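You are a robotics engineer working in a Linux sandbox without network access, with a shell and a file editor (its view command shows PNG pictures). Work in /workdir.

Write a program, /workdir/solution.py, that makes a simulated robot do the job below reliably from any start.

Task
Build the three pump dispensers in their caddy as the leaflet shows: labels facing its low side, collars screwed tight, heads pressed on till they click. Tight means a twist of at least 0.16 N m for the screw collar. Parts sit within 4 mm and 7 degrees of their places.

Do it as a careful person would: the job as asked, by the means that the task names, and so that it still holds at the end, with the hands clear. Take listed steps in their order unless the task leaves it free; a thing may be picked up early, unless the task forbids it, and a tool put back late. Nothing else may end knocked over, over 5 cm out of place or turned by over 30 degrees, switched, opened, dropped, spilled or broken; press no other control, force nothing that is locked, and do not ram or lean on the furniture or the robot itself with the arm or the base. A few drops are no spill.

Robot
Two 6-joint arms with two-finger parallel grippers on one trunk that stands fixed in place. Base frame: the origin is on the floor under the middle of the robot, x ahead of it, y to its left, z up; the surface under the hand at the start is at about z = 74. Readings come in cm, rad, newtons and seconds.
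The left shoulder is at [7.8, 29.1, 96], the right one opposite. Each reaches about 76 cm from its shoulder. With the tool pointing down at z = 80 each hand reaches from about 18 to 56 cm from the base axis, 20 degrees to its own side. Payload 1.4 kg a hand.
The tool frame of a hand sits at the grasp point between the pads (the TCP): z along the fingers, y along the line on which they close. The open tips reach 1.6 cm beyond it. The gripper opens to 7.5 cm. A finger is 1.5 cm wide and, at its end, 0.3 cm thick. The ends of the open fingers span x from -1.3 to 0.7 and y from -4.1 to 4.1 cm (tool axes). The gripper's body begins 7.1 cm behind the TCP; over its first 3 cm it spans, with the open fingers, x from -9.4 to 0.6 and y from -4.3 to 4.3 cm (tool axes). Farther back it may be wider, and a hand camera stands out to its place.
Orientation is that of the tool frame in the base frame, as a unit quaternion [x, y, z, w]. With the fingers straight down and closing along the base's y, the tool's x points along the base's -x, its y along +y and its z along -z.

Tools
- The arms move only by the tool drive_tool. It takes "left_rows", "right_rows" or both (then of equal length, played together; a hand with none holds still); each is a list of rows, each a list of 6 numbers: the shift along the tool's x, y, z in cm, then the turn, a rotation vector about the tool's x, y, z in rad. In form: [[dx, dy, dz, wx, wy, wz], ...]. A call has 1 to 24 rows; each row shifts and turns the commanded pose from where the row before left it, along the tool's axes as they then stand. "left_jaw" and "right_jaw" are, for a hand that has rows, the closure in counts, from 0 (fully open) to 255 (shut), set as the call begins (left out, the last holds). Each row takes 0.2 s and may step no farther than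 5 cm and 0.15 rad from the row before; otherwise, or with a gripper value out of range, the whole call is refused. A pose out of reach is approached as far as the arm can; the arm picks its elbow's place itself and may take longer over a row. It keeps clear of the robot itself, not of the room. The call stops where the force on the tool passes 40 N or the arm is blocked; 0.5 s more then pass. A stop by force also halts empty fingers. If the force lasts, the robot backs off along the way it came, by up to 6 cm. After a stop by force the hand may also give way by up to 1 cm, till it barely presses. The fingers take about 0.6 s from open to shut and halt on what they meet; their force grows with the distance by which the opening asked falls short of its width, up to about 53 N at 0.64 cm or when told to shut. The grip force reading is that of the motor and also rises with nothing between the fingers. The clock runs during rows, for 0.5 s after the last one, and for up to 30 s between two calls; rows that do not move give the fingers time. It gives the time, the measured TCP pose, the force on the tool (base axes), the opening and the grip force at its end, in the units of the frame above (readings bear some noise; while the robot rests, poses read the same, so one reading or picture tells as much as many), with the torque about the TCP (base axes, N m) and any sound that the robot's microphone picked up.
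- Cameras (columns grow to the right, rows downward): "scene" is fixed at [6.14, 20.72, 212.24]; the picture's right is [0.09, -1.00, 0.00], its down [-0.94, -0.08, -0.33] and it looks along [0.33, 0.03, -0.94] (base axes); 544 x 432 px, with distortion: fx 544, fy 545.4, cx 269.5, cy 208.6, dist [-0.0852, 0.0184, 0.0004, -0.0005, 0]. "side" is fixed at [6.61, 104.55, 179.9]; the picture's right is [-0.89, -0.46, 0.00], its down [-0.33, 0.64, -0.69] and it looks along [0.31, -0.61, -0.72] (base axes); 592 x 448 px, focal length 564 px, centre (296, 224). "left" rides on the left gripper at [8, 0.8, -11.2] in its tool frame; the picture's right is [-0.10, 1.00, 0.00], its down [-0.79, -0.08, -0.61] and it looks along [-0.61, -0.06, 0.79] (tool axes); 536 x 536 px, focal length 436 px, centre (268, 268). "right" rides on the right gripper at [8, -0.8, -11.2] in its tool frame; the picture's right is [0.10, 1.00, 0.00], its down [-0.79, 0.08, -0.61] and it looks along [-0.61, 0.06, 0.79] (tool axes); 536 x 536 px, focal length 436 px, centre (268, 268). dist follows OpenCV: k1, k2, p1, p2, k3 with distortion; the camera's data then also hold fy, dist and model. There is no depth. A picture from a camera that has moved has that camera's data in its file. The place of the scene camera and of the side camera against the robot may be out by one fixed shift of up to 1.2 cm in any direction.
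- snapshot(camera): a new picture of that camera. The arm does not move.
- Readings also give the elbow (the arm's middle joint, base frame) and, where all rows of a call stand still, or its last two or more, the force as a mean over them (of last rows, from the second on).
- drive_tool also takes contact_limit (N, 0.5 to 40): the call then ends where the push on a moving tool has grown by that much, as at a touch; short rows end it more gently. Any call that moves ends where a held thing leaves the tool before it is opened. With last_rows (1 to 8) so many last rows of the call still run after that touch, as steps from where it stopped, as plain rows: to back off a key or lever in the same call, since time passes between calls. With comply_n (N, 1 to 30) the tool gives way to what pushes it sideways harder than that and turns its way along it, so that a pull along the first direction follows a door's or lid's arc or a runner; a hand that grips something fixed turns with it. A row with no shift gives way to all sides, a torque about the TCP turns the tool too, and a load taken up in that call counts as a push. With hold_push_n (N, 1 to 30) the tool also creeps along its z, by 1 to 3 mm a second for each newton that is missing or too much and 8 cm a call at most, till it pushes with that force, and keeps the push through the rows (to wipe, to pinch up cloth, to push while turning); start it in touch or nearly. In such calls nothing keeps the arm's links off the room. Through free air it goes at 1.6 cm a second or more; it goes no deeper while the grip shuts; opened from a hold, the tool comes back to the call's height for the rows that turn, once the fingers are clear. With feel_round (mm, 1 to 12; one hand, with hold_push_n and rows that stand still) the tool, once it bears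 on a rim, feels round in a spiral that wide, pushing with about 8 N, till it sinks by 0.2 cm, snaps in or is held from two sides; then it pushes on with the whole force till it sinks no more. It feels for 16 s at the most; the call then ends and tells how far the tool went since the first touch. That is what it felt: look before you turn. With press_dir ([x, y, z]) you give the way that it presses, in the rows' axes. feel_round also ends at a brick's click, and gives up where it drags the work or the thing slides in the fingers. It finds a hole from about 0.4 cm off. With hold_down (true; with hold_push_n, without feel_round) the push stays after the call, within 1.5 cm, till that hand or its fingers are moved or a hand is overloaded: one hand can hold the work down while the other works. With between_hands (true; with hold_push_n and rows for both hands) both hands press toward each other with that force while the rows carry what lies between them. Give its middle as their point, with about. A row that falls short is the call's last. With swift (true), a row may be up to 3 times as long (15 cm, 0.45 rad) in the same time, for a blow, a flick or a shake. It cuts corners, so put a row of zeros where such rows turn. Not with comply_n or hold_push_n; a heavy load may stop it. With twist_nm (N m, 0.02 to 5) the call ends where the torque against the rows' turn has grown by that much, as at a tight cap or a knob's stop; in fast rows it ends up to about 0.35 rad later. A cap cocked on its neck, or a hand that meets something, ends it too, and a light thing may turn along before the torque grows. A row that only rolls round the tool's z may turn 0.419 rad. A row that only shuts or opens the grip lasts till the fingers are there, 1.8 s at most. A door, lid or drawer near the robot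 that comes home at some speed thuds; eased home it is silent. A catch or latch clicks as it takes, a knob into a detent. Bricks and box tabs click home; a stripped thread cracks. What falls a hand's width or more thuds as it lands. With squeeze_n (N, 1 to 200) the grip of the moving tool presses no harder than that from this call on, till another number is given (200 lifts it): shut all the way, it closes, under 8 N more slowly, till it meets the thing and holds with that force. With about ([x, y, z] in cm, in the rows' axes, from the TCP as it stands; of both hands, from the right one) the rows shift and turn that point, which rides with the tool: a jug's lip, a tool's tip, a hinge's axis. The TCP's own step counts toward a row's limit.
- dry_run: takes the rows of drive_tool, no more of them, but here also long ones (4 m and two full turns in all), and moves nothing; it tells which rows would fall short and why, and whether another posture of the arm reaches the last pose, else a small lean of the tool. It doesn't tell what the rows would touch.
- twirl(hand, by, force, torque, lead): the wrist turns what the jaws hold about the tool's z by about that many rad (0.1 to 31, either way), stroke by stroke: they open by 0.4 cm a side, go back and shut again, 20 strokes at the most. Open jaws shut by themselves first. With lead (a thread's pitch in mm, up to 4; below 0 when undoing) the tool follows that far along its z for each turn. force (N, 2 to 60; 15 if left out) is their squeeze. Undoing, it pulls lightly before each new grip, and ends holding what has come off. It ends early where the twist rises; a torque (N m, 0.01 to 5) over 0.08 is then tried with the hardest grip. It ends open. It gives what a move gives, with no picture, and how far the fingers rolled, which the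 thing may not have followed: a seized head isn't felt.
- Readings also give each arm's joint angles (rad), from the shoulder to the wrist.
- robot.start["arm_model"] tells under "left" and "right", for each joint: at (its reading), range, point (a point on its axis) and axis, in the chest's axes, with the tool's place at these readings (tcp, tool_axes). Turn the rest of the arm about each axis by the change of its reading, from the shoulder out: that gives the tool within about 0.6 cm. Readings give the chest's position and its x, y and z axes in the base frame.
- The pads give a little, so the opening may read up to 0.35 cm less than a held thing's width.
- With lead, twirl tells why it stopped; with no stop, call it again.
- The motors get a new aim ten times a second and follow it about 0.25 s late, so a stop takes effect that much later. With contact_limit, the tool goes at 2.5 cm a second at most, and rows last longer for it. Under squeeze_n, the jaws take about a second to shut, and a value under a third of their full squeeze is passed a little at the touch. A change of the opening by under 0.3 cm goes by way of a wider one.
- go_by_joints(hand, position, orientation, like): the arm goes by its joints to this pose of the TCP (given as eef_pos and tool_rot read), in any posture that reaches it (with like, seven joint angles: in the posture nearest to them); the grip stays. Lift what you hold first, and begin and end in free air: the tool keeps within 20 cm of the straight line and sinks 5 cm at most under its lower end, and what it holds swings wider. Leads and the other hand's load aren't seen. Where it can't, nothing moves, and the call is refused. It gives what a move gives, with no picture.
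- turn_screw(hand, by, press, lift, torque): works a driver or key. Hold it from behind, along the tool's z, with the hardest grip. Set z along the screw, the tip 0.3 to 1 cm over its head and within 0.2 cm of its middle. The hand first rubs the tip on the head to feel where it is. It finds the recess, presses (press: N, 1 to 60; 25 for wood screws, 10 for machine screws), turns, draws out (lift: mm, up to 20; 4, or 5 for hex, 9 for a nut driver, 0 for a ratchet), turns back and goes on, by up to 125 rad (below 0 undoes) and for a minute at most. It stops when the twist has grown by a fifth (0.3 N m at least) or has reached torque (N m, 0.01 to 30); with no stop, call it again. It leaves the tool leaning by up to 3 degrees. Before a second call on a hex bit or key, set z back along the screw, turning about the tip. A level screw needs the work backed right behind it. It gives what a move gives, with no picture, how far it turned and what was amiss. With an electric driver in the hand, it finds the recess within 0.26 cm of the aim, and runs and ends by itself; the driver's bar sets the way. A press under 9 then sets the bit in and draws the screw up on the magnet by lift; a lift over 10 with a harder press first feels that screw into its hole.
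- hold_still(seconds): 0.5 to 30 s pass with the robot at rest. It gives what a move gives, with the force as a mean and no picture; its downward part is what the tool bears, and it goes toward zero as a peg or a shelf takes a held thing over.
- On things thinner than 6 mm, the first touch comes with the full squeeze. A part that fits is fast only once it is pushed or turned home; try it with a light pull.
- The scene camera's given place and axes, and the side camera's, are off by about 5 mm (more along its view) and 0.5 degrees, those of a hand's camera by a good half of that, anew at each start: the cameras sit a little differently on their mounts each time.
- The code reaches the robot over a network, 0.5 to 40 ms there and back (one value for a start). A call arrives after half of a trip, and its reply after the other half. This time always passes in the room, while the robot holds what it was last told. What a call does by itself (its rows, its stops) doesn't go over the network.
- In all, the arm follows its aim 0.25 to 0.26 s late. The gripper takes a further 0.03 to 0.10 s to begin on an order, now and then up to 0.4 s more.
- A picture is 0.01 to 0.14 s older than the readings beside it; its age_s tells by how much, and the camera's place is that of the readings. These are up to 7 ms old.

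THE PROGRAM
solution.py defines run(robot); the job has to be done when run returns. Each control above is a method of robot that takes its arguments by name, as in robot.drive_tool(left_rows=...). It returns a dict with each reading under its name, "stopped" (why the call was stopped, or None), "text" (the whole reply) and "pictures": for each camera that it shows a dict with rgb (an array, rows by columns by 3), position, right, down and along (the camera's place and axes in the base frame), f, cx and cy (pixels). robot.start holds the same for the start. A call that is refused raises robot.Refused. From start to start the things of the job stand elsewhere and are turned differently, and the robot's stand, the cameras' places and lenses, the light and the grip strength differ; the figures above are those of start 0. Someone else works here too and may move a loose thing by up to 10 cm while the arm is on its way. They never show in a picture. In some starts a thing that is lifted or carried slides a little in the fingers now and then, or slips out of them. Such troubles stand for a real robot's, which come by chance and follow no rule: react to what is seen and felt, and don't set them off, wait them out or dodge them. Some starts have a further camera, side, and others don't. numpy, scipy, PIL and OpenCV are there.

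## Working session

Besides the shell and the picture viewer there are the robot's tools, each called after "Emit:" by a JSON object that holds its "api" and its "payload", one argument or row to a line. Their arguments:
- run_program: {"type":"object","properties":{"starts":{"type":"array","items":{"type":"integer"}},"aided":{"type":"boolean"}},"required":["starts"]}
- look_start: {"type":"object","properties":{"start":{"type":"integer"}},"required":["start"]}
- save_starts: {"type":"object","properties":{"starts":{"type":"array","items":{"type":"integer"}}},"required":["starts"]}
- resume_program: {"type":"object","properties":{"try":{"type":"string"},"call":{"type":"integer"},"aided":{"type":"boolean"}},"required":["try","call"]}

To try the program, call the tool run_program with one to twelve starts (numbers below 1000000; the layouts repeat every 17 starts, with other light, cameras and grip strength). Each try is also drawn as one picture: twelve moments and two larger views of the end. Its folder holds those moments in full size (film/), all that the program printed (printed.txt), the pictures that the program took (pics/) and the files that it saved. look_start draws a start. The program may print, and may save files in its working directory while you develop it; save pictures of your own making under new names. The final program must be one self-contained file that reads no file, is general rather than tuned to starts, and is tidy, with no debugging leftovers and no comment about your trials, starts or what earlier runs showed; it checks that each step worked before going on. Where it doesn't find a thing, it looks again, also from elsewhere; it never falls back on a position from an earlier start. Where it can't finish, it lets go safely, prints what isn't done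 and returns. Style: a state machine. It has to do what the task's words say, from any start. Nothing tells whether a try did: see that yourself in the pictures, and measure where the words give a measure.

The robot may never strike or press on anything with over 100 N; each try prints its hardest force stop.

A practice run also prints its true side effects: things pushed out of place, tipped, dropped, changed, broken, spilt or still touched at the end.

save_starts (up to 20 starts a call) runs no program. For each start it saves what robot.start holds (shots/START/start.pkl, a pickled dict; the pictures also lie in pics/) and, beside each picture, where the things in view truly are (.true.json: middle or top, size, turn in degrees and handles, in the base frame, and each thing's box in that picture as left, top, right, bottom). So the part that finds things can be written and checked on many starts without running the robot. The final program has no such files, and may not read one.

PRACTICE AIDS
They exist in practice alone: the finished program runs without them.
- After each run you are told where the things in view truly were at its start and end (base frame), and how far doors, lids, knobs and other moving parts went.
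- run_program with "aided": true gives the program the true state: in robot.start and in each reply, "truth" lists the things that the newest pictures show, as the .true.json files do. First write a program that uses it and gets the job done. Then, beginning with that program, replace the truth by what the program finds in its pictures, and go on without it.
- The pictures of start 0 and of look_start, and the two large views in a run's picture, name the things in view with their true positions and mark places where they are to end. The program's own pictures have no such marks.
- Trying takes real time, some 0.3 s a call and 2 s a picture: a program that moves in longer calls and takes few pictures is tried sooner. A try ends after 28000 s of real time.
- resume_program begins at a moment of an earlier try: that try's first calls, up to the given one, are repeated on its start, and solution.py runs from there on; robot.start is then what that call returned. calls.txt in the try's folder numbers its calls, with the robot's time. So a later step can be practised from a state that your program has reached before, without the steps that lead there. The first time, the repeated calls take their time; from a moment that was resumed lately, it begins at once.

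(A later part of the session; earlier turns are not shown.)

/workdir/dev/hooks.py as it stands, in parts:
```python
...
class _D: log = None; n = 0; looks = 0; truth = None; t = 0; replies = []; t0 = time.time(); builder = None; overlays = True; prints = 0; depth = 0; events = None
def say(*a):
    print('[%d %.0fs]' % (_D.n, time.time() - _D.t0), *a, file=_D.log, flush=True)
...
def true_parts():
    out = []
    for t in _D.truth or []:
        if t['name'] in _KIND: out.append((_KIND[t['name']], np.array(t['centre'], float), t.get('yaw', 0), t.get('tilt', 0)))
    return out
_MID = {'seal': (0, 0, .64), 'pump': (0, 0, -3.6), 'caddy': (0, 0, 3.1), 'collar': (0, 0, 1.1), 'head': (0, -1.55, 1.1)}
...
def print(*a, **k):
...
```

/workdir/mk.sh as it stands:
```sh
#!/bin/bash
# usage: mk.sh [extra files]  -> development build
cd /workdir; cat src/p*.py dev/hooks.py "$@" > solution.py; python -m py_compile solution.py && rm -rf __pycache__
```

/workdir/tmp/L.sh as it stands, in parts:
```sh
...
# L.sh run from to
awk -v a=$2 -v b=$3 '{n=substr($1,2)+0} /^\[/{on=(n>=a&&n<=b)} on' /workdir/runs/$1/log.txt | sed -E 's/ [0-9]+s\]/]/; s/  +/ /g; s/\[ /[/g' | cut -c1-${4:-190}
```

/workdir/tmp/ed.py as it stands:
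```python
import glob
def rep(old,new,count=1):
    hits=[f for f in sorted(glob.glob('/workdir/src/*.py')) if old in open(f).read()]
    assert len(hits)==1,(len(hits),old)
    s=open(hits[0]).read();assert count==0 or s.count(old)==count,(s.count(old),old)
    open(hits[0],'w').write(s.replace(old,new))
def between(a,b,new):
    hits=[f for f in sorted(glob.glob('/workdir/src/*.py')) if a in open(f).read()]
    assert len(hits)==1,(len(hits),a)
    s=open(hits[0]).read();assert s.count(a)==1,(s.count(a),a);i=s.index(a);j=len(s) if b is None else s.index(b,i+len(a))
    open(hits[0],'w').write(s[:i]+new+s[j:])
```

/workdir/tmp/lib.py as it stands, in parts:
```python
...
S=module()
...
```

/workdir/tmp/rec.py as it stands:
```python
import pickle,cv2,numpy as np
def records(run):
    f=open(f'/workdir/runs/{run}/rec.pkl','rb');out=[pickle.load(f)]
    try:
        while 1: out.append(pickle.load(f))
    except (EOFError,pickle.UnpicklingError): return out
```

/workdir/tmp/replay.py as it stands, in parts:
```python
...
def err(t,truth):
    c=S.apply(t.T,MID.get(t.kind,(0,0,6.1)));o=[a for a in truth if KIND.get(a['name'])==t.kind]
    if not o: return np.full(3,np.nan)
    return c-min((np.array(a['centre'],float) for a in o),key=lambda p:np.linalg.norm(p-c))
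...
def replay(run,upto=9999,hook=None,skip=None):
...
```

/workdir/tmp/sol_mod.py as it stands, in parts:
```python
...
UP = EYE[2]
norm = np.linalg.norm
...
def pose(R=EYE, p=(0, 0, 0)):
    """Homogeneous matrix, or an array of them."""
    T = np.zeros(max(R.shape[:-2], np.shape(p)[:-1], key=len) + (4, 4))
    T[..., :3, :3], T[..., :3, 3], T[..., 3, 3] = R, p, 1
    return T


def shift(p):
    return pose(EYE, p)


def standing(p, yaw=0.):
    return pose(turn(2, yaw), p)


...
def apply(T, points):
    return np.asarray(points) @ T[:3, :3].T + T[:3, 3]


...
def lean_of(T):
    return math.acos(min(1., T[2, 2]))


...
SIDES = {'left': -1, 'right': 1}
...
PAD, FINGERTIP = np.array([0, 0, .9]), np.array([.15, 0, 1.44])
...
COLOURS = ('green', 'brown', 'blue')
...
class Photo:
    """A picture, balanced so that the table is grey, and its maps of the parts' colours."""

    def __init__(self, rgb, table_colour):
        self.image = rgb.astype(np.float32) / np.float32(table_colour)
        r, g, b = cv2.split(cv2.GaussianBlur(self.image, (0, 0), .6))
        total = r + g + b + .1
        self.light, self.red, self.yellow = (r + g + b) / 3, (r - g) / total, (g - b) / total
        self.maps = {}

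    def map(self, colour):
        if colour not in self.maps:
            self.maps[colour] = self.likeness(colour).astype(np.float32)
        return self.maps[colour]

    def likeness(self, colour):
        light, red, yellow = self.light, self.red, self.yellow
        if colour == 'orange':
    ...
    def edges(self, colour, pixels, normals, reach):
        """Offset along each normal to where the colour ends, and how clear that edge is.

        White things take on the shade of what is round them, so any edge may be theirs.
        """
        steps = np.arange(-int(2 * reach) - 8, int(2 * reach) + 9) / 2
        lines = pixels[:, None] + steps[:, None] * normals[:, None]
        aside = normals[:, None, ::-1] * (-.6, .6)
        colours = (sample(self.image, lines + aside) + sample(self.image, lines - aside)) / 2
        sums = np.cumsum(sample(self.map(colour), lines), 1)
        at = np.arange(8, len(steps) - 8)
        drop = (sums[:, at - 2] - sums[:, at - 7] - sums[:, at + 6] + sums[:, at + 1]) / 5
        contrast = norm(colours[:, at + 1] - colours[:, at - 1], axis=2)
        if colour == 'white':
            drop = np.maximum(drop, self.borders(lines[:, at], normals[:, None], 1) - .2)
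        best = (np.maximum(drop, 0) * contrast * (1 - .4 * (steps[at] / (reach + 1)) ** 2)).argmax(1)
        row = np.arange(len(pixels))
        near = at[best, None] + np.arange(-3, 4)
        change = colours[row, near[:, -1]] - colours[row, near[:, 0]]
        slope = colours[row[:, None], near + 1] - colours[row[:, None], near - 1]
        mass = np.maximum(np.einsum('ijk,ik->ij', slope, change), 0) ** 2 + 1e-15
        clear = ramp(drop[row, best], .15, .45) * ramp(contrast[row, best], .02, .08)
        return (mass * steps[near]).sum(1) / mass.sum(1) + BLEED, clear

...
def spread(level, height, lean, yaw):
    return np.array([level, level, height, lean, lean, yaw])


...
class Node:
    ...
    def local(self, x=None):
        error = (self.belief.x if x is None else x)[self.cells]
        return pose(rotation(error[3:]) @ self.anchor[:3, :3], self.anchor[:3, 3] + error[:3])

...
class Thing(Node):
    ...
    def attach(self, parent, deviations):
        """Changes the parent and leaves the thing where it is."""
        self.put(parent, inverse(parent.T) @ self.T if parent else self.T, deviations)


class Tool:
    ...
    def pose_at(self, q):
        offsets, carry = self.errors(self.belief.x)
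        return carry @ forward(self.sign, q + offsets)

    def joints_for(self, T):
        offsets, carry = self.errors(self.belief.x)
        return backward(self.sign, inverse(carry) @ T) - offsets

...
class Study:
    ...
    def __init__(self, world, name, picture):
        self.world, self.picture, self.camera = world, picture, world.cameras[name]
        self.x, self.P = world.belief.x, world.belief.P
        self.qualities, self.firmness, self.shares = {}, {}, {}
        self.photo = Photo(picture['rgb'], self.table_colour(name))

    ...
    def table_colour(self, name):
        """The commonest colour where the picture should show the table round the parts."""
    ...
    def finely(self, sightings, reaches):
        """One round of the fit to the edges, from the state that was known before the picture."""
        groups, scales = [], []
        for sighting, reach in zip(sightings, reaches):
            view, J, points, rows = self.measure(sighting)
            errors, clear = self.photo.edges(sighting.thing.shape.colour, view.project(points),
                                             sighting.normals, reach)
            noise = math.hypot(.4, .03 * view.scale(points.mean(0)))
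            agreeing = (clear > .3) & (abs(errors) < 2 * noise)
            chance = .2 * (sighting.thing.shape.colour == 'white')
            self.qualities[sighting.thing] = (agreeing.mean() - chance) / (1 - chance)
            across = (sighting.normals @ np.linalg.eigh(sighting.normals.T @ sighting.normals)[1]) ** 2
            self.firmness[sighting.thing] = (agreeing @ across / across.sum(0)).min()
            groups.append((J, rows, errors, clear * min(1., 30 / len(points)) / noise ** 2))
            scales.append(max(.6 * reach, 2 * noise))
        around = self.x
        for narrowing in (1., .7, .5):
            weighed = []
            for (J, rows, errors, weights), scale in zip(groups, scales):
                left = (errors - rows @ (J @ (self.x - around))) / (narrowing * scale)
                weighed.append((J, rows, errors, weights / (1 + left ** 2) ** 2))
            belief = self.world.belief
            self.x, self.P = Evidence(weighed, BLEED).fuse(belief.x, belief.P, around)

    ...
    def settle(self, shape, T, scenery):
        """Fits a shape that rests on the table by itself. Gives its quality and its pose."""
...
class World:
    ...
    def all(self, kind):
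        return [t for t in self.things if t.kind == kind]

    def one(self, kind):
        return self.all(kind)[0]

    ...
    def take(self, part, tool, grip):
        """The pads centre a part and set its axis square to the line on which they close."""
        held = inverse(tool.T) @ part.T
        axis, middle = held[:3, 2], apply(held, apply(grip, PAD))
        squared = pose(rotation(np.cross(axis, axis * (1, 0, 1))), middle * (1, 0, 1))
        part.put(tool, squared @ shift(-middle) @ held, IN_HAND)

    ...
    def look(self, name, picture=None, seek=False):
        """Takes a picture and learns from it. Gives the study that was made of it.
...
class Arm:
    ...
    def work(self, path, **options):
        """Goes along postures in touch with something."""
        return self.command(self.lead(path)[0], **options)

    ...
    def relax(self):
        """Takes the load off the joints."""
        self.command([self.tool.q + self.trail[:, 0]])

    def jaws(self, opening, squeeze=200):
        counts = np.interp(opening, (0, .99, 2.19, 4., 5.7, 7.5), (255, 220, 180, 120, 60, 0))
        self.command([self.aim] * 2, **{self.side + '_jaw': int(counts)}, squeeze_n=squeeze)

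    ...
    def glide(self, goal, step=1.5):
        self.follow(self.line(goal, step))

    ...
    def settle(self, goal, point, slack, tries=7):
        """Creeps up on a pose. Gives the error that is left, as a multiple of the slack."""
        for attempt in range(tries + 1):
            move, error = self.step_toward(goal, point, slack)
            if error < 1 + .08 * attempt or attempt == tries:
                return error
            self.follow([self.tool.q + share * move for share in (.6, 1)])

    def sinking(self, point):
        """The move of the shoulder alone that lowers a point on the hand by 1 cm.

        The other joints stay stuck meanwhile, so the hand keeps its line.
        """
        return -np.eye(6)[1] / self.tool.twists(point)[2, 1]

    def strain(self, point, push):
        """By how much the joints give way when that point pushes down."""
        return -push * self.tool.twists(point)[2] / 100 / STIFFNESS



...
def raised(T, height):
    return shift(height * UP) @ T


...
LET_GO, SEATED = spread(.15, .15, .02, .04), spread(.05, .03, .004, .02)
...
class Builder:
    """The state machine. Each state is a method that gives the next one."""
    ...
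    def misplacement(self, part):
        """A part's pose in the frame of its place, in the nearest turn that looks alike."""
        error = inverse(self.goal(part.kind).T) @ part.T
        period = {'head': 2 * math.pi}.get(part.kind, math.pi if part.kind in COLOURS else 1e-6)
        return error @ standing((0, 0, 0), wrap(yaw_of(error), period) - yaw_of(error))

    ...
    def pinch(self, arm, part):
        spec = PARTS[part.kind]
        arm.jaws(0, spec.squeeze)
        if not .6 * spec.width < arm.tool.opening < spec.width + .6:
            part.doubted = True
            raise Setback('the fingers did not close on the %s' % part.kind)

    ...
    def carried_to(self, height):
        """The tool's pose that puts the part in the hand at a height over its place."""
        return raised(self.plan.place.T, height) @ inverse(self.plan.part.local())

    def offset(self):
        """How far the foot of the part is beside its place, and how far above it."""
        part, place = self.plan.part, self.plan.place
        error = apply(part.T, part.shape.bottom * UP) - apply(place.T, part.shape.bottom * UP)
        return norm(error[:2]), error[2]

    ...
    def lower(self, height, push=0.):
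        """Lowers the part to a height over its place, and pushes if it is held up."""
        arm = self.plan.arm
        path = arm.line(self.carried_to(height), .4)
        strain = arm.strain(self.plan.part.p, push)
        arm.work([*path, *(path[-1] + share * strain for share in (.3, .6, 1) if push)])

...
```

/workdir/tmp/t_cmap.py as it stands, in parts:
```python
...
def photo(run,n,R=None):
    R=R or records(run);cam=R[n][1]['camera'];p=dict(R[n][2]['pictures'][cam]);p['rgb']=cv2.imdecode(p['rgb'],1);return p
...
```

View /workdir/tmp/m.png

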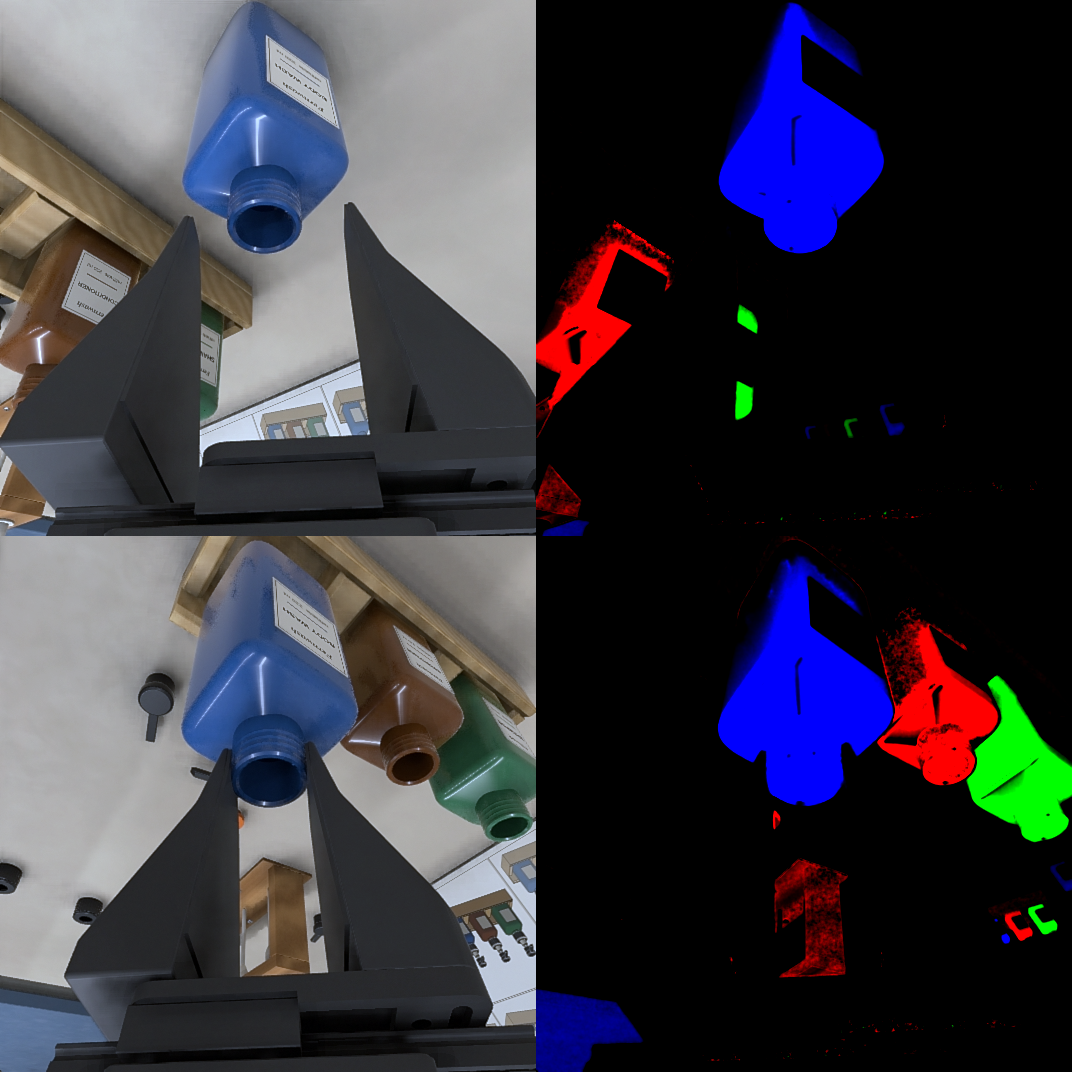

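```bash
cd /workdir && for s in 0 7 8 13; do echo "--- $s"; grep -h "PRINT\|== release\|== approach" runs/013_start$s/log.txt | sed -E 's/ [0-9]+s\]/]/; s/ of the//; s/ bottle//' | cut -c1-60 | grep -v approach | tr '\n' ';' | cut -c1-1500; echo; done; grep -h -A3 "hold_push\|push" runs/005*/printed.txt | head -30
```

```text
--- 0
[43] == release green ;[71] == release brown ;[101] == release blue ;[127] == release seal green ;[156] == release seal brown ;[184] == release seal blue ;[195] PRINT pump green: the pump is no longer where it was;[206] PRINT pump green: the pump is no longer where it was;[216] PRINT pump green: the pump is no longer where it was;[226] PRINT pump green: the pump is no longer where it was;[236] PRINT pump green: the pump is no longer where it was;[246] PRINT pump green: the pump is no longer where it was;[256] PRINT pump green: the pump is no longer where it was;[266] PRINT pump green: the pump is no longer where it was;[276] PRINT pump green: the pump is no longer where it was;[286] PRINT pump green: the pump is no longer where it was;[296] PRINT pump green: the pump is no longer where it was;[308] PRINT pump green: the pump is no longer where it was;[318] PRINT pump green: the pump is no longer where it was;[328] PRINT pump green: the pump is no longer where it was;[338] PRINT pump green: the pump is no longer where it was;[348] PRINT pump green: the pump is no longer where it was;[358] PRINT pump brown: the pump is no longer where it was;[368] PRINT pump brown: the pump is no longer where it was;[378] PRINT pump brown: the pump is no longer where it was;[388] PRINT pump brown: the pump is no longer where it was;[398] PRINT pump brown: the pump is no longer where it was;[408] PRINT pump brown: the pump is no longer where it was;[418] PRINT pump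 brown: the pump is no longer w

--- 7
[39] == release green ;[43] PRINT green: it does not sit in its place;[70] == release green ;[93] == release brown ;[118] == release blue ;[145] == release seal green ;[169] == release seal brown ;[195] == release seal blue ;[207] PRINT pump green: the pump is no longer where it was;[231] PRINT pump green: the tube missed the neck;[247] PRINT pump green: the tube missed the neck;[256] PRINT pump green: the tube missed the neck;[269] PRINT pump green: it did not go all the way in;[282] == release pump green ;[286] PRINT pump green: it does not sit in its place;[295] PRINT pump green: the fingers did not close on the pum;[310] PRINT pump green: the fingers did not close on the pum;[324] PRINT pump green: the fingers did not close on the pum;[341] PRINT pump green: the fingers did not close on the pum;[353] PRINT pump green: the fingers did not close on the pum;[366] PRINT pump green: the fingers did not close on the pum;[381] PRINT pump green: the fingers did not close on the pum;[394] PRINT pump green: the fingers did not close on the pum;[407] PRINT pump green: the fingers did not close on the pum;[419] PRINT pump green: the fingers did not close on the pum;[433] PRINT pump brown: the fingers did not close on the pum;[446] PRINT pump brown: the fingers did not close on the pum;[462] PRINT pump brown: the fingers did not close on the pum;[474] PRINT pump brown: the fingers did not close on the pum;[487] PRINT pump brown: the fingers did not close on the pum;[502] PRINT pump br

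--- 8
[9] PRINT start: found no free way for the right arm;[37] == release green ;[68] == release brown ;[101] == release blue ;[127] == release seal green ;[152] PRINT seal brown: it did not go all the way in;[155] PRINT seal brown: the left arm is held back;[164] PRINT seal brown: it did not go all the way in;[170] == release seal brown ;[202] PRINT seal brown: it did not go all the way in;[217] PRINT seal brown: it did not go all the way in;[230] PRINT seal brown: it did not go all the way in;[236] == release seal brown ;[265] PRINT seal brown: it did not go all the way in;[281] PRINT seal brown: it did not go all the way in;[297] PRINT seal brown: it did not go all the way in;[301] PRINT seal brown: the left arm is held back;[304] == release seal brown ;[314] PRINT seal brown: got no clear view of the seal;[440] == release pump green ;[471] == release collar green ;[549] PRINT head green: got no clear view of the head;[572] == release head green ;[579] PRINT Not done: seal brown, seal of the blue bottle, p;

--- 13
[33] == release green ;[59] == release brown ;[89] == release blue ;[113] PRINT seal green: it did not go all the way in;[122] PRINT seal green: it did not go all the way in;[128] == release seal green ;[138] PRINT seal green: got no clear view of the seal;[161] == release seal green ;[183] == release seal brown ;[214] PRINT seal blue: found no free way for the right arm;[216] PRINT seal blue: found no free way for the right arm;[250] PRINT seal blue: found no free way for the right arm;[261] PRINT seal blue: found no free way for the right arm;[291] PRINT seal blue: found nothing to go on with;[302] PRINT seal blue: the left arm is held back;[312] PRINT seal blue: the left arm is held back;[321] PRINT seal blue: found no free way for the left arm;[323] PRINT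 seal blue: found no free way for the left arm;[352] PRINT seal blue: found no free way for the right arm;[356] PRINT seal blue: found no free way for the right arm;[383] PRINT pump green: it did not go all the way in;[398] PRINT pump green: it did not go all the way in;[413] PRINT pump green: it did not go all the way in;[433] PRINT pump green: it did not go all the way in;[450] PRINT pump green: it did not go all the way in;[468] PRINT pump green: it did not go all the way in;[487] == release pump green ;[491] PRINT pump green: it does not sit in its place;[512] == release pump green ;[516] PRINT pump green: it does not sit in its place;[539] == release pump green ;[543] PRINT pump green: it does not sit in its place;[5
```

```bash
cd /workdir && cat tmp/t_held.py; cat > tmp/t_rel.py <<'E'
"""relative error of held part against its bottle, per fitting; bottle qualities"""
from replay import *
import collections
run=sys.argv[1];hi=int(sys.argv[2]);Q=collections.defaultdict(list);rel=collections.defaultdict(list);bad=0
def hook(w,n,state,cam,pic,st,truth):
    if cam not in S.SIDES: return
    for t,s in st.shares.items():
        if t.kind in S.COLOURS and s>.5: Q[t.kind].append(st.qualities.get(t,0))
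    held=[t for t in w.things if t.located and isinstance(t.parent,S.Tool)]
    if held and state in('enter','thread'):
        t=held[0]
        b=w.one('caddy') if t.kind in S.COLOURS else min((w.one(c) for c in S.COLOURS),key=lambda b:np.linalg.norm((b.p-t.p)[:2]))
        rel[(t.kind,b.kind)].append(err(t,truth)-err(b,truth))
replay(run,hi,hook,skip=lambda n,s,c:c not in S.SIDES and n>12 and s=='choose' and 0)
print(run,' '.join('%s %.2f/%.2f'%(k,np.median(v),np.percentile(v,10)) for k,v in Q.items()))
for k,v in rel.items(): print('  ',k,len(v),np.mean(v,0),np.std(v,0))
E
export OMP_NUM_THREADS=1 OPENBLAS_NUM_THREADS=1; (python tmp/t_rel.py 014_start8 466 > tmp/a.txt; python tmp/t_rel.py 014_start7 150 >> tmp/a.txt) & python tmp/t_rel.py 014_start13 420; wait; cat tmp/a.txt
```

```text
from replay import *
def hook(w,n,state,name,pic,st,truth):
    if name not in S.SIDES or n<lo: return
    held=[t for t in w.things if t.located and isinstance(t.parent,S.Tool)]
    o=''
    for t in held:
        e=w.belief.x[t.cells]; others=[u for u in st.clear if u.kind in S.COLOURS]
        rel=err(t,truth)-np.mean([err(u,truth) for u in others],0) if others and state!='grasp' else ''
        o+=' HELD %s Q%.2f F%.2f in %s %s rel %s'%(t.kind,st.qualities.get(t,-1),st.firmness.get(t,-1),e[[0,2]],np.degrees(e[3:5]).round(1),rel)
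    p=' '.join('%.2f/%.2f'%(st.qualities.get(t,-1),st.firmness.get(t,-1)) for t in st.shares if t.kind=='pump' and t not in held)
    if o or p: print(n,state[:5],o,p and 'pumps '+p)
run,lo,hi=sys.argv[1],int(sys.argv[2]),int(sys.argv[3])
replay(run,hi,hook,skip=lambda n,state,name:name not in S.SIDES and n>16)
014_start13 green 0.75/0.69 blue 0.69/0.64 brown 0.67/0.60
   ('green', 'caddy') 3 [ 0.09  0.19 -0.25] [0.04 0.03 0.01]
   ('brown', 'caddy') 3 [ 0.02  0.06 -0.12] [0.03 0.02 0.01]
   ('blue', 'caddy') 3 [ 0.03 -0.07 -0.05] [0.09 0.05 0.03]
   ('seal', 'green') 1 [0.07 0.02 0.01] [0. 0. 0.]
   ('seal', 'brown') 9 [ 0.08  0.03 -0.06] [0.04 0.02 0.02]
   ('seal', 'blue') 3 [ 0.05 -0.04 -0.1 ] [0.02 0.03 0.03]
014_start8 green 0.72/0.59 brown 0.57/0.52 blue 0.71/0.58
   ('green', 'caddy') 3 [ 0.08  0.01 -0.04] [0.01 0.04 0.05]
   ('brown', 'caddy') 3 [ 0.05 -0.08  0.03] [0.06 0.01 0.07]
   ('blue', 'caddy') 3 [ 0.07 -0.14  0.  ] [0.03 0.03 0.07]
   ('seal', 'green') 2 [-0.09 -0.01  0.07] [0.04 0.05 0.04]
   ('seal', 'brown') 9 [ 0.05 -0.01 -0.02] [0.02 0.06 0.03]
   ('seal', 'blue') 5 [-0.   -0.    0.03] [0.03 0.02 0.03]
014_start7 green 0.94/0.89 blue 0.00/0.00 brown 0.63/0.47
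   ('green', 'caddy') 3 [-0.03  0.13  0.08] [0.03 0.06 0.04]
   ('brown', 'caddy') 3 [ 0.11 -0.1  -0.06] [0.02 0.02 0.02]
   ('blue', 'caddy') 6 [-0.   -0.05  0.44] [0.02 0.02 0.03]
```

```bash
cd /workdir && python - <<'E'
import sys; sys.path.insert(0,'tmp')
from ed import *
rep('''    """A picture, balanced so that the table is grey, and its maps of the parts' colours."""

    def __init__(self, rgb, table_colour):
''','''    """A picture, balanced so that the table is grey, and its maps of the parts' colours.

    White things take on the shade of what is round them, and so do the bottles' glossy flanks
    when seen from close by: any edge may be theirs.
    """

    def __init__(self, rgb, table_colour, close):
        self.glossy = ('white', *COLOURS) if close else ('white',)
''')
rep('''        """Offset along each normal to where the colour ends, and how clear that edge is.

        White things take on the shade of what is round them, so any edge may be theirs.
        """
''','''        """Offset along each normal to where the colour ends, and how clear that edge is."""
''')
rep('''        if colour == 'white':
            drop =''','''        if colour in self.glossy:
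            drop =''')
rep('''        if colour == 'white':
            fit = .4 * fit + .7 *''','''        if colour in self.glossy:
            fit = .4 * fit + .7 *''')
rep("chance = .2 * (sighting.thing.shape.colour == 'white')","chance = .2 * (sighting.thing.shape.colour in self.photo.glossy)")
rep("Photo(picture['rgb'], self.table_colour(name))","Photo(picture['rgb'], self.table_colour(name), name in SIDES)")
E
export OMP_NUM_THREADS=1 OPENBLAS_NUM_THREADS=1; (python tmp/t_rel.py 014_start8 466 > tmp/a.txt; python tmp/t_rel.py 014_start7 150 >> tmp/a.txt) & (sleep 2; python tmp/t_rel.py 014_start13 420); wait; cat tmp/a.txt
```

```text
014_start13 green 0.96/0.92 blue 0.97/0.86 brown 0.87/0.83
   ('green', 'caddy') 3 [ 0.08  0.19 -0.25] [0.04 0.03 0.01]
   ('brown', 'caddy') 3 [ 0.02  0.07 -0.12] [0.03 0.01 0.01]
   ('blue', 'caddy') 3 [ 0.03 -0.07 -0.06] [0.09 0.05 0.02]
   ('seal', 'green') 1 [0.09 0.03 0.01] [0. 0. 0.]
   ('seal', 'brown') 9 [ 0.1   0.02 -0.07] [0.04 0.02 0.02]
   ('seal', 'blue') 3 [ 0.08 -0.04 -0.09] [0.02 0.03 0.03]
014_start8 green 0.90/0.78 brown 0.96/0.84 blue 0.82/0.73
   ('green', 'caddy') 3 [ 0.04  0.   -0.02] [0.01 0.04 0.05]
   ('brown', 'caddy') 3 [-0.03 -0.05  0.04] [0.06 0.01 0.06]
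   ('blue', 'caddy') 3 [-0.03 -0.14 -0.01] [0.03 0.02 0.06]
   ('seal', 'green') 2 [-0.03  0.04  0.02] [0.04 0.05 0.04]
   ('seal', 'brown') 9 [ 0.06 -0.03 -0.03] [0.02 0.06 0.03]
   ('seal', 'blue') 5 [ 0.06 -0.   -0.  ] [0.03 0.03 0.03]
014_start7 green 0.83/0.73 blue 0.98/0.89 brown 0.85/0.80
   ('green', 'caddy') 3 [-0.24  0.08  0.14] [0.03 0.06 0.04]
   ('brown', 'caddy') 3 [-0.04 -0.07 -0.03] [0.   0.03 0.01]
   ('blue', 'caddy') 6 [ 0.03 -0.09 -0.06] [0.02 0.02 0.03]
```

```bash
cd /workdir && cat > dev/x2.py <<'E'


# ---- experiment: ways to get a seal or a collar in
def truth_of(t):
    c = apply(t.T, _MID.get(t.kind, (0, 0, 6.1)))
    return min([a for a in true_parts() if a[0] == t.kind], key=lambda a: norm(a[1] - c))[1:]
def beside(b):
    part, place = b.plan.part, b.plan.place
    return (apply(part.T, part.shape.bottom * UP) - apply(place.T, part.shape.bottom * UP)).round(3).tolist()
class Trials:
    def __init__(s, b, count):
        s.b, s.left, s.rng, s.k = b, count, np.random.default_rng(int(1e4 * abs(b.caddy.p[0])) % 1000), 0
_enter = Builder.enter
COUNTS = {'seal': 20, 'collar': 16}
def note(*a):
    say('TRIAL', *a)
    with open('trials.txt', 'a') as f: f.write(repr(a) + '\n')
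def trial(b):
    _, arm, part, grip, place = b.plan; tool = arm.tool; kind = part.kind
    if not COUNTS.get(kind): 
        if kind == 'collar': return None
        return _enter(b)
    COUNTS[kind] -= 1; k = COUNTS[kind]; rng = np.random.default_rng(k + int(1e4 * abs(b.caddy.p[0])))
    snug = {'seal': .74, 'collar': 1.33}[kind]
    way = ['drop', 'release', 'push', 'twist', 'release'][k % 5]
    a = rng.uniform(0, 6.28); o = rng.uniform(.04, .26) * np.array([math.cos(a), math.sin(a), 0])
    if b.offset()[1] < snug + .1: arm.glide(b.carried_to(snug + .7), .5)
    slack = spread(.09, .12, .025, .3)
    q = tool.joints_for(shift(o) @ b.carried_to(snug))
    arm.settle(tool.pose_at(q - .3 * arm.sinking(apply(tool.T, b.foot))), b.foot, slack, 3)
    b.world.look(arm.side)
    above = beside(b); t0 = truth_of(part)[0] - truth_of(place.anchor)[0]
    trace = []
    def sink(push, depth=.5):
        move = (b.offset()[1] - snug + depth) * arm.sinking(apply(tool.T, b.foot))
        extra = arm.strain(part.p, push)[1] * np.eye(6)[1]
        arm.work([tool.q + share * (move + extra) for share in (.3, .6, 1)]); trace.append(beside(b))
        return b.offset()[1] < snug - .45
    inside = False
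    if way != 'drop':
        inside = sink(0, .6) or sink(1.5, .6)
    first = inside
    if not inside and way == 'push':
        for push in (3, 6, 9):
            b.lower(max(b.offset()[1] - .5, 0), push); trace.append(beside(b))
            if b.offset()[1] < snug - .5 - .02 * push: inside = True; break
    if not inside and way == 'twist':
        T, p = raised(tool.T, -.5), part.p
        for sweep in ((0, .1, .2, .3, .2, .1, 0), (-.1, -.2, -.3, -.2, -.1, 0)):
            path = tool.joints_for(np.array([standing(p, v) @ shift(-p) @ T for v in sweep])) + arm.strain(p, 1.5)
            if np.isfinite(path).all(): arm.work(path); trace.append(beside(b))
            if b.offset()[1] < snug - .4: inside = True; break
    if not inside and way in ('drop', 'release'):
        T = tool.T; arm.relax()
        part.attach(place.anchor, LET_GO); part.anchor[2, 3] = place.local[2, 3]; b.world.let_go = part
        arm.jaws(tool.opening + 1.); b.world.look(arm.side)
        p, _, tilt = truth_of(part); bp, _, btilt = truth_of(place.anchor)
        note(kind, way, first, above, t0.round(2).tolist(), trace, 'END', (p - bp).round(2).tolist(), tilt, btilt, b.misplacement(part)[:3, 3].round(2).tolist(), round(lean_of(part.T), 2))
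        g = raised(part.T @ shift((0, 0, .22 * (kind == 'seal'))) @ grip, 0)
        R = T[:3, :3]; h = apply(grip, PAD)[2] + .25 * (kind == 'seal')
        goal = pose(R, apply(part.T, h * UP) - R @ PAD)
        arm.glide(goal, .5); arm.settle(goal, PAD, spread(.15, .1, .03, .1), 4)
        b.pinch(arm, part); b.world.take(part, tool, grip); b.world.let_go = None
        arm.glide(raised(tool.T, snug + .6 - min(b.offset()[1], snug)), .5); b.world.look(arm.side)
    else:
        b.world.look(arm.side)
        p, _, tilt = truth_of(part); bp, _, btilt = truth_of(place.anchor)
        note(kind, way, first, above, t0.round(2).tolist(), trace, 'END', (p - bp).round(2).tolist(), tilt, btilt, inside, 0)
        arm.glide(b.carried_to(snug + .6), .5)
    return b.enter
def enter(self): return trial(self)
Builder.enter = enter
def resumed(b): b.jobs = [j for j in b.jobs if j.pocket == 1 and j.kind != 'head']
def stop_at(b): return b.setbacks >= 25 or _D.n > 620
E
./mk.sh dev/x2.py
```

```text
(no output)
```

Emit:
{"api": "run_program", "payload": {
  "starts": [8,13,1,3,5,9,10,12],
  "aided": true
}}

```text
start 8: the program ran to its end; ended at 779 s after 519 calls; force stops 0; side effects: none; picture: runs/015_start8/film.png
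truly, at the start (base frame, cm): caddy middle [59.7, 35.4, 77.1], turned -45.0 degrees; green bottle middle [34.4, 53.4, 80.1], turned 160.0 degrees; neck seal middle [52.0, 20.5, 74.6], turned -43.0 degrees; pump middle [60.0, -7.0, 82.4], turned -90.0 degrees; brown bottle middle [39.8, 44.3, 80.1], turned 86.0 degrees; neck seal middle [46.0, 19.2, 74.6], turned -108.0 degrees; pump middle [60.0, -13.0, 82.4], turned -90.0 degrees; blue bottle middle [34.9, 26.6, 80.1], turned -36.0 degrees; neck seal middle [35.1, 16.4, 74.6], turned 64.0 degrees; pump middle [60.0, -19.0, 82.4], turned -90.0 degrees; screw collar middle [51.9, 13.5, 75.1], turned 174.0 degrees; pump head middle [47.9, 3.3, 75.1], turned 11.0 degrees; screw collar middle [34.4, -21.9, 75.1], turned 54.0 degrees; pump head middle [49.3, -25.8, 75.1], turned -127.0 degrees; screw collar middle [41.0, -8.6, 75.1], turned -71.0 degrees; pump head middle [35.4, 7.1, 75.1], turned 106.0 degrees
truly, at the end (base frame, cm): caddy middle [59.4, 35.4, 77.1], turned -49.0 degrees; green bottle middle [34.4, 53.4, 80.1], turned 160.0 degrees; neck seal middle [52.0, 20.5, 74.6], turned -43.0 degrees; pump middle [60.0, -7.0, 82.4], turned -90.0 degrees; brown bottle middle [43.4, 0.8, 76.5], turned -38.0 degrees; neck seal middle [46.0, 19.2, 74.6], turned -108.0 degrees; pump middle [60.0, -13.0, 82.4], turned -90.0 degrees; blue bottle middle [34.9, 26.6, 80.1], turned -36.0 degrees; neck seal middle [59.3, 35.5, 75.9], turned 32.0 degrees; pump middle [60.0, -19.0, 82.4], turned -90.0 degrees; screw collar middle [45.9, 9.1, 75.1], turned 138.0 degrees; pump head middle [44.8, -5.9, 75.1], turned 96.0 degrees; screw collar middle [34.4, -21.9, 75.1], turned 54.0 degrees; pump head middle [49.3, -25.8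, 75.1], turned -127.0 degrees; screw collar middle [41.0, -8.6, 75.1], turned -71.0 degrees; pump head middle [35.4, 7.1, 75.1], turned 106.0 degrees
  r = _umath_linalg.det(a, signature=signature)
('[519]', 'Not done: seal of the brown bottle, pump of the brown bottle, collar of the brown bottle.') setbacks 9

start 13: the program ran to its end; ended at 837 s after 627 calls; force stops 0; side effects: pd collar2 is still touched; picture: runs/015_start13/film.png
truly, at the start (base frame, cm): caddy middle [25.8, 52.1, 77.1], turned -43.0 degrees; green bottle middle [27.9, 69.2, 80.1], turned -34.0 degrees; neck seal middle [19.6, 70.5, 74.6], turned -99.0 degrees; pump middle [50.9, 41.0, 82.4], turned -45.0 degrees; brown bottle middle [6.8, 66.1, 80.1], turned -17.0 degrees; neck seal middle [-2.6, 62.6, 74.6], turned 20.0 degrees; pump middle [55.2, 36.8, 82.4], turned -45.0 degrees; blue bottle middle [8.7, 76.0, 80.1], turned 48.0 degrees; neck seal middle [23.5, 32.4, 74.6], turned 45.0 degrees; pump middle [59.4, 32.5, 82.4], turned -45.0 degrees; screw collar middle [41.6, 45.7, 75.1], turned -102.0 degrees; pump head middle [26.6, 26.1, 75.1], turned 86.0 degrees; screw collar middle [44.0, 30.8, 75.1], turned 154.0 degrees; pump head middle [32.4, 57.5, 75.1], turned 15.0 degrees; screw collar middle [47.9, 20.5, 75.1], turned -141.0 degrees; pump head middle [20.8, 41.3, 75.1], turned -97.0 degrees
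truly, at the end (base frame, cm): caddy middle [25.8, 52.1, 77.1], turned -43.0 degrees; green bottle middle [27.9, 69.2, 80.1], turned -34.0 degrees; neck seal middle [19.6, 70.5, 74.6], turned -99.0 degrees; pump middle [25.8, 52.1, 86.0], turned -60.0 degrees; brown bottle middle [25.7, 52.0, 83.0], turned -41.0 degrees; pump middle [55.2, 36.8, 82.4], turned -45.0 degrees; blue bottle middle [8.7, 76.0, 80.1], turned 48.0 degrees; neck seal middle [23.5, 32.4, 74.6], turned 45.0 degrees; pump middle [59.4, 32.5, 82.4], turned -45.0 degrees; screw collar middle [41.6, 45.7, 75.1], turned -102.0 degrees; pump head middle [26.6, 26.1, 75.1], turned 86.0 degrees; screw collar middle [44.0, 30.8, 75.1], turned 154.0 degrees; pump head middle [32.4, 57.5, 75.1], turned 15.0 degrees; screw collar middle [25.8, 52.1, 89.6], turned -160.0 degrees; pump head middle [20.8, 41.3, 75.1], turned -97.0 degrees; leaflet middle [49.8, 75.8, 87.3], turned -43.0 degrees
('[627]', 'Not done: collar of the brown bottle.') setbacks 7

start 1: the program ran to its end; ended at 920 s after 628 calls; force stops 0; side effects: pd collar2 is still touched; picture: runs/015_start1/film.png
truly, at the start (base frame, cm): caddy middle [37.5, 29.2, 77.1], turned 178.0 degrees; green bottle middle [42.6, 60.2, 80.1], turned -75.0 degrees; neck seal middle [36.3, 40.5, 74.6], turned 134.0 degrees; pump middle [50.0, -7.0, 82.4], turned -90.0 degrees; brown bottle middle [56.4, 35.5, 80.1], turned 94.0 degrees; neck seal middle [33.5, 12.7, 74.6], turned 144.0 degrees; pump middle [50.0, -13.0, 82.4], turned -90.0 degrees; blue bottle middle [44.4, 45.3, 80.1], turned 42.0 degrees; neck seal middle [24.5, 7.9, 74.6], turned 170.0 degrees; pump middle [50.0, -19.0, 82.4], turned -90.0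 degrees; screw collar middle [56.4, 17.3, 75.1], turned 77.0 degrees; pump head middle [43.7, 2.5, 75.1], turned 123.0 degrees; screw collar middle [25.2, -6.1, 75.1], turned 161.0 degrees; pump head middle [25.3, -17.8, 75.1], turned -175.0 degrees; screw collar middle [40.5, 11.4, 75.1], turned -94.0 degrees; pump head middle [39.8, -19.6, 75.1], turned 78.0 degrees
truly, at the end (base frame, cm): caddy middle [37.5, 29.3, 77.1], turned 177.0 degrees; green bottle middle [42.6, 60.2, 80.1], turned -75.0 degrees; neck seal middle [36.3, 40.5, 74.6], turned 134.0 degrees; pump middle [37.5, 29.4, 85.8], turned -123.0 degrees; brown bottle middle [37.5, 29.3, 82.8], turned -9.0 degrees; pump middle [50.0, -13.0, 82.4], turned -90.0 degrees; blue bottle middle [44.4, 45.3, 80.1], turned 42.0 degrees; neck seal middle [36.8, 12.8, 74.6], turned 26.0 degrees; pump middle [50.0, -19.0, 82.4], turned -90.0 degrees; screw collar middle [56.4, 17.3, 75.1], turned 77.0 degrees; pump head middle [43.7, 2.5, 75.1], turned 123.0 degrees; screw collar middle [25.2, -6.1, 75.1], turned 161.0 degrees; pump head middle [25.3, -17.8, 75.1], turned -175.0 degrees; screw collar middle [37.5, 29.4, 89.5], turned -110.0 degrees; pump head middle [39.8, -19.6, 75.1], turned 78.0 degrees; leaflet middle [71.4, 10.7, 87.3], turned -89.0 degrees
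('[628]', 'Not done: collar of the brown bottle.') setbacks 8

start 3: the program ran to its end; ended at 899 s after 485 calls; force stops 0; side effects: none; picture: runs/015_start3/film.png
truly, at the start (base frame, cm): caddy middle [50.9, 15.8, 77.1], turned 80.0 degrees; green bottle middle [47.0, 50.6, 80.1], turned -33.0 degrees; neck seal middle [42.0, 31.1, 74.6], turned -104.0 degrees; pump middle [55.0, -12.0, 82.4], turned -90.0 degrees; brown bottle middle [36.8, 40.7, 80.1], turned 117.0 degrees; neck seal middle [56.7, 34.0, 74.6], turned 98.0 degrees; pump middle [55.0, -18.0, 82.4], turned -90.0 degrees; blue bottle middle [66.1, 47.5, 80.1], turned 113.0 degrees; neck seal middle [29.2, -3.7, 74.6], turned -63.0 degrees; pump middle [55.0, -24.0, 82.4], turned -90.0 degrees; screw collar middle [60.9, 14.9, 75.1], turned 97.0 degrees; pump head middle [33.1, -21.0, 75.1], turned 98.0 degrees; screw collar middle [46.4, -1.2, 75.1], turned -37.0 degrees; pump head middle [41.4, -13.5, 75.1], turned -146.0 degrees; screw collar middle [36.0, -39.2, 75.1], turned -133.0 degrees; pump head middle [32.4, 16.6, 75.1], turned -57.0 degrees
truly, at the end (base frame, cm): caddy middle [50.9, 15.8, 77.1], turned 80.0 degrees; green bottle middle [47.0, 50.6, 80.1], turned -33.0 degrees; neck seal middle [42.0, 31.1, 74.6], turned -104.0 degrees; pump middle [55.0, -12.0, 82.4], turned -90.0 degrees; brown bottle middle [57.8, 12.7, 76.5], turned 170.0 degrees; neck seal middle [45.9, 27.4, 75.0], turned 172.0 degrees; pump middle [55.0, -18.0, 82.4], turned -90.0 degrees; blue bottle middle [66.1, 47.5, 80.1], turned 113.0 degrees; neck seal middle [51.0, 15.8, 75.9], turned 21.0 degrees; pump middle [55.0, -24.0, 82.4], turned -90.0 degrees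; screw collar middle [64.0, 15.3, 75.1], turned 102.0 degrees; pump head middle [33.1, -21.0, 75.1], turned 98.0 degrees; screw collar middle [46.4, -1.2, 75.1], turned -37.0 degrees; pump head middle [41.4, -13.5, 75.1], turned -146.0 degrees; screw collar middle [36.0, -39.2, 75.1], turned -133.0 degrees; pump head middle [32.4, 16.6, 75.1], turned -57.0 degrees
('[485]', 'Not done: seal of the brown bottle, pump of the brown bottle, collar of the brown bottle.') setbacks 14

start 5: the program ran to its end; ended at 785 s after 591 calls; force stops 0; side effects: pd collar0 is still touched; picture: runs/015_start5/film.png
truly, at the start (base frame, cm): caddy middle [45.9, 11.0, 77.1], turned -90.0 degrees; green bottle middle [49.2, 30.8, 80.1], turned 127.0 degrees; neck seal middle [31.3, 47.1, 74.6], turned -172.0 degrees; pump middle [55.0, -12.0, 82.4], turned -90.0 degrees; brown bottle middle [42.3, 54.4, 80.1], turned -13.0 degrees; neck seal middle [28.7, 13.7, 74.6], turned 56.0 degrees; pump middle [55.0, -18.0, 82.4], turned -90.0 degrees; blue bottle middle [51.3, 47.1, 80.1], turned -136.0 degrees; neck seal middle [31.6, 6.0, 74.6], turned 125.0 degrees; pump middle [55.0, -24.0, 82.4], turned -90.0 degrees; screw collar middle [34.3, 0.2, 75.1], turned 156.0 degrees; pump head middle [41.7, -21.7, 75.1], turned 37.0 degrees; screw collar middle [42.8, -14.5, 75.1], turned -41.0 degrees; pump head middle [36.3, -11.5, 75.1], turned -159.0 degrees; screw collar middle [59.3, 8.1, 75.1], turned -121.0 degrees; pump head middle [36.7, -33.4, 75.1], turned 75.0 degrees
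truly, at the end (base frame, cm): caddy middle [45.9, 11.0, 77.1], turned -87.0 degrees; green bottle middle [49.2, 30.8, 80.1], turned 127.0 degrees; neck seal middle [31.3, 47.1, 74.6], turned -172.0 degrees; pump middle [55.0, -12.0, 82.4], turned -90.0 degrees; brown bottle middle [45.9, 11.0, 83.2], turned -91.0 degrees; pump middle [45.8, 10.9, 86.2], turned -51.0 degrees; blue bottle middle [51.3, 47.1, 80.1], turned -136.0 degrees; neck seal middle [31.6, 6.0, 74.6], turned 125.0 degrees; pump middle [55.0, -24.0, 82.4], turned -90.0 degrees; screw collar middle [45.9, 10.9, 89.8], turned 79.0 degrees; pump head middle [41.7, -21.7, 75.1], turned 37.0 degrees; screw collar middle [42.8, -14.5, 75.1], turned -41.0 degrees; pump head middle [36.3, -11.5, 75.1], turned -159.0 degrees; screw collar middle [59.3, 8.1, 75.1], turned -121.0 degrees; pump head middle [36.7, -33.4, 75.1], turned 75.0 degrees; leaflet middle [79.3, 9.8, 87.3], turned -95.0 degrees
('[591]', 'Not done: collar of the brown bottle.') setbacks 4

start 9: the program ran to its end; ended at 654 s after 470 calls; force stops 0; side effects: none; picture: runs/015_start9/film.png
truly, at the start (base frame, cm): caddy middle [48.1, 23.0, 77.1], turned -178.0 degrees; green bottle middle [59.2, 51.4, 80.1], turned 21.0 degrees; neck seal middle [25.1, 34.2, 74.6], turned -9.0 degrees; pump middle [55.0, 3.0, 82.4], turned -90.0 degrees; brown bottle middle [43.0, 71.2, 80.1], turned 74.0 degrees; neck seal middle [34.4, 15.6, 74.6], turned 140.0 degrees; pump middle [55.0, -3.0, 82.4], turned -90.0 degrees; blue bottle middle [38.4, 54.7, 80.1], turned 95.0 degrees; neck seal middle [27.6, 39.9, 74.6], turned 59.0 degrees; pump middle [55.0, -9.0, 82.4], turned -90.0 degrees; screw collar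 middle [43.7, 15.3, 75.1], turned 6.0 degrees; pump head middle [35.3, 32.2, 75.1], turned 157.0 degrees; screw collar middle [46.2, -9.5, 75.1], turned -47.0 degrees; pump head middle [52.6, -21.3, 75.1], turned -44.0 degrees; screw collar middle [66.2, -16.1, 75.1], turned -152.0 degrees; pump head middle [35.2, -12.6, 75.1], turned 12.0 degrees
truly, at the end (base frame, cm): caddy middle [48.6, 23.0, 77.1], turned 163.0 degrees; green bottle middle [59.2, 51.4, 80.1], turned 21.0 degrees; neck seal middle [25.1, 34.2, 74.6], turned -9.0 degrees; pump middle [55.0, 3.0, 82.4], turned -90.0 degrees; brown bottle middle [47.5, 37.5, 76.5], turned -146.0 degrees; neck seal middle [34.4, 15.6, 74.6], turned 140.0 degrees; pump middle [55.0, -3.0, 82.4], turned -90.0 degrees; blue bottle middle [45.5, 56.4, 76.5], turned 97.0 degrees; neck seal middle [87.3, 37.1, 75.0], turned -174.0 degrees; pump middle [55.0, -9.0, 82.4], turned -90.0 degrees; screw collar middle [43.7, 15.3, 75.1], turned 6.0 degrees; pump head middle [35.3, 32.2, 75.1], turned 157.0 degrees; screw collar middle [46.2, -9.5, 75.1], turned -47.0 degrees; pump head middle [52.6, -21.3, 75.1], turned -44.0 degrees; screw collar middle [66.2, -16.1, 75.1], turned -152.0 degrees; pump head middle [35.2, -12.6, 75.1], turned 12.0 degrees
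  r = _umath_linalg.det(a, signature=signature)
('[470]', 'Not done: seal of the brown bottle, pump of the brown bottle, collar of the brown bottle.') setbacks 13

start 10: the program ran to its end; ended at 697 s after 522 calls; force stops 0; side effects: pd collar2 is still touched; picture: runs/015_start10/film.png
truly, at the start (base frame, cm): caddy middle [35.5, 35.9, 77.1], turned 91.0 degrees; green bottle middle [53.9, 71.3, 80.1], turned 178.0 degrees; neck seal middle [58.4, 43.7, 74.6], turned 19.0 degrees; pump middle [50.0, 3.0, 82.4], turned -90.0 degrees; brown bottle middle [31.8, 67.6, 80.1], turned 77.0 degrees; neck seal middle [24.3, 33.5, 74.6], turned -116.0 degrees; pump middle [50.0, -3.0, 82.4], turned -90.0 degrees; blue bottle middle [51.0, 59.5, 80.1], turned 174.0 degrees; neck seal middle [33.0, 7.7, 74.6], turned 150.0 degrees; pump middle [50.0, -9.0, 82.4], turned -90.0 degrees; screw collar middle [33.9, 18.9, 75.1], turned 57.0 degrees; pump head middle [54.2, 27.6, 75.1], turned 54.0 degrees; screw collar middle [40.4, -14.5, 75.1], turned -34.0 degrees; pump head middle [19.2, 30.8, 75.1], turned -8.0 degrees; screw collar middle [55.6, 20.2, 75.1], turned -175.0 degrees; pump head middle [41.0, 18.0, 75.1], turned 15.0 degrees
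truly, at the end (base frame, cm): caddy middle [35.4, 35.9, 77.1], turned 95.0 degrees; green bottle middle [53.9, 71.3, 80.1], turned 178.0 degrees; neck seal middle [58.4, 43.7, 74.6], turned 19.0 degrees; pump middle [35.3, 35.8, 85.9], turned -35.0 degrees; brown bottle middle [35.3, 35.8, 82.9], turned 93.0 degrees; neck seal middle [24.3, 33.5, 74.6], turned -116.0 degrees; pump middle [50.0, -3.0, 82.4], turned -90.0 degrees; blue bottle middle [51.0, 59.5, 80.1], turned 174.0 degrees; neck seal middle [35.3, 35.8, 88.9], turned -114.0 degrees; pump middle [50.0, -9.0, 82.4], turned -90.0 degrees; screw collar middle [33.9, 18.9, 75.1], turned 57.0 degrees; pump head middle [54.2, 27.6, 75.1], turned 54.0 degrees; screw collar middle [40.4, -14.5, 75.1], turned -34.0 degrees; pump head middle [19.2, 30.8, 75.1], turned -8.0 degrees; screw collar middle [35.3, 35.8, 89.5], turned -121.0 degrees; pump head middle [41.0, 18.0, 75.1], turned 15.0 degrees
('[522]', 'Not done: collar of the brown bottle.') setbacks 1

start 12: the program ran to its end; ended at 583 s after 452 calls; force stops 0; side effects: pd collar0 is still touched; picture: runs/015_start12/film.png
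truly, at the start (base frame, cm): caddy middle [49.2, 22.8, 77.1], turned 112.0 degrees; green bottle middle [36.7, 31.0, 80.1], turned -171.0 degrees; neck seal middle [29.7, 32.0, 74.6], turned -146.0 degrees; pump middle [50.0, -7.0, 82.4], turned -90.0 degrees; brown bottle middle [40.7, 45.9, 80.1], turned -100.0 degrees; neck seal middle [43.3, 53.8, 74.6], turned -69.0 degrees; pump middle [50.0, -13.0, 82.4], turned -90.0 degrees; blue bottle middle [23.5, 38.6, 80.1], turned 111.0 degrees; neck seal middle [27.5, -4.2, 74.6], turned 51.0 degrees; pump middle [50.0, -19.0, 82.4], turned -90.0 degrees; screw collar middle [41.8, 7.0, 75.1], turned 90.0 degrees; pump head middle [37.4, 18.1, 75.1], turned 157.0 degrees; screw collar middle [21.6, -10.3, 75.1], turned -159.0 degrees; pump head middle [36.1, 2.4, 75.1], turned 87.0 degrees; screw collar middle [41.4, -3.6, 75.1], turned 83.0 degrees; pump head middle [29.2, 19.4, 75.1], turned 72.0 degrees
truly, at the end (base frame, cm): caddy middle [49.5, 23.2, 77.1], turned 118.0 degrees; green bottle middle [36.7, 31.0, 80.1], turned -171.0 degrees; neck seal middle [29.7, 32.0, 74.6], turned -146.0 degrees; pump middle [49.5, 23.1, 85.9], turned 6.0 degrees; brown bottle middle [49.5, 23.1, 82.9], turned -58.0 degrees; neck seal middle [43.3, 53.8, 74.6], turned -69.0 degrees; pump middle [50.0, -13.0, 82.4], turned -90.0 degrees; blue bottle middle [23.5, 38.6, 80.1], turned 111.0 degrees; pump middle [50.0, -19.0, 82.4], turned -90.0 degrees; screw collar middle [49.5, 23.1, 89.5], turned 159.0 degrees; pump head middle [37.4, 18.1, 75.1], turned 157.0 degrees; screw collar middle [21.6, -10.3, 75.1], turned -159.0 degrees; pump head middle [36.1, 2.4, 75.1], turned 87.0 degrees; screw collar middle [41.4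, -3.6, 75.1], turned 83.0 degrees; pump head middle [29.2, 19.4, 75.1], turned 72.0 degrees; leaflet middle [72.1, 8.6, 87.3], turned -84.0 degrees
  r = _umath_linalg.det(a, signature=signature)
('[452]', 'Not done: collar of the brown bottle.') setbacks 2
```

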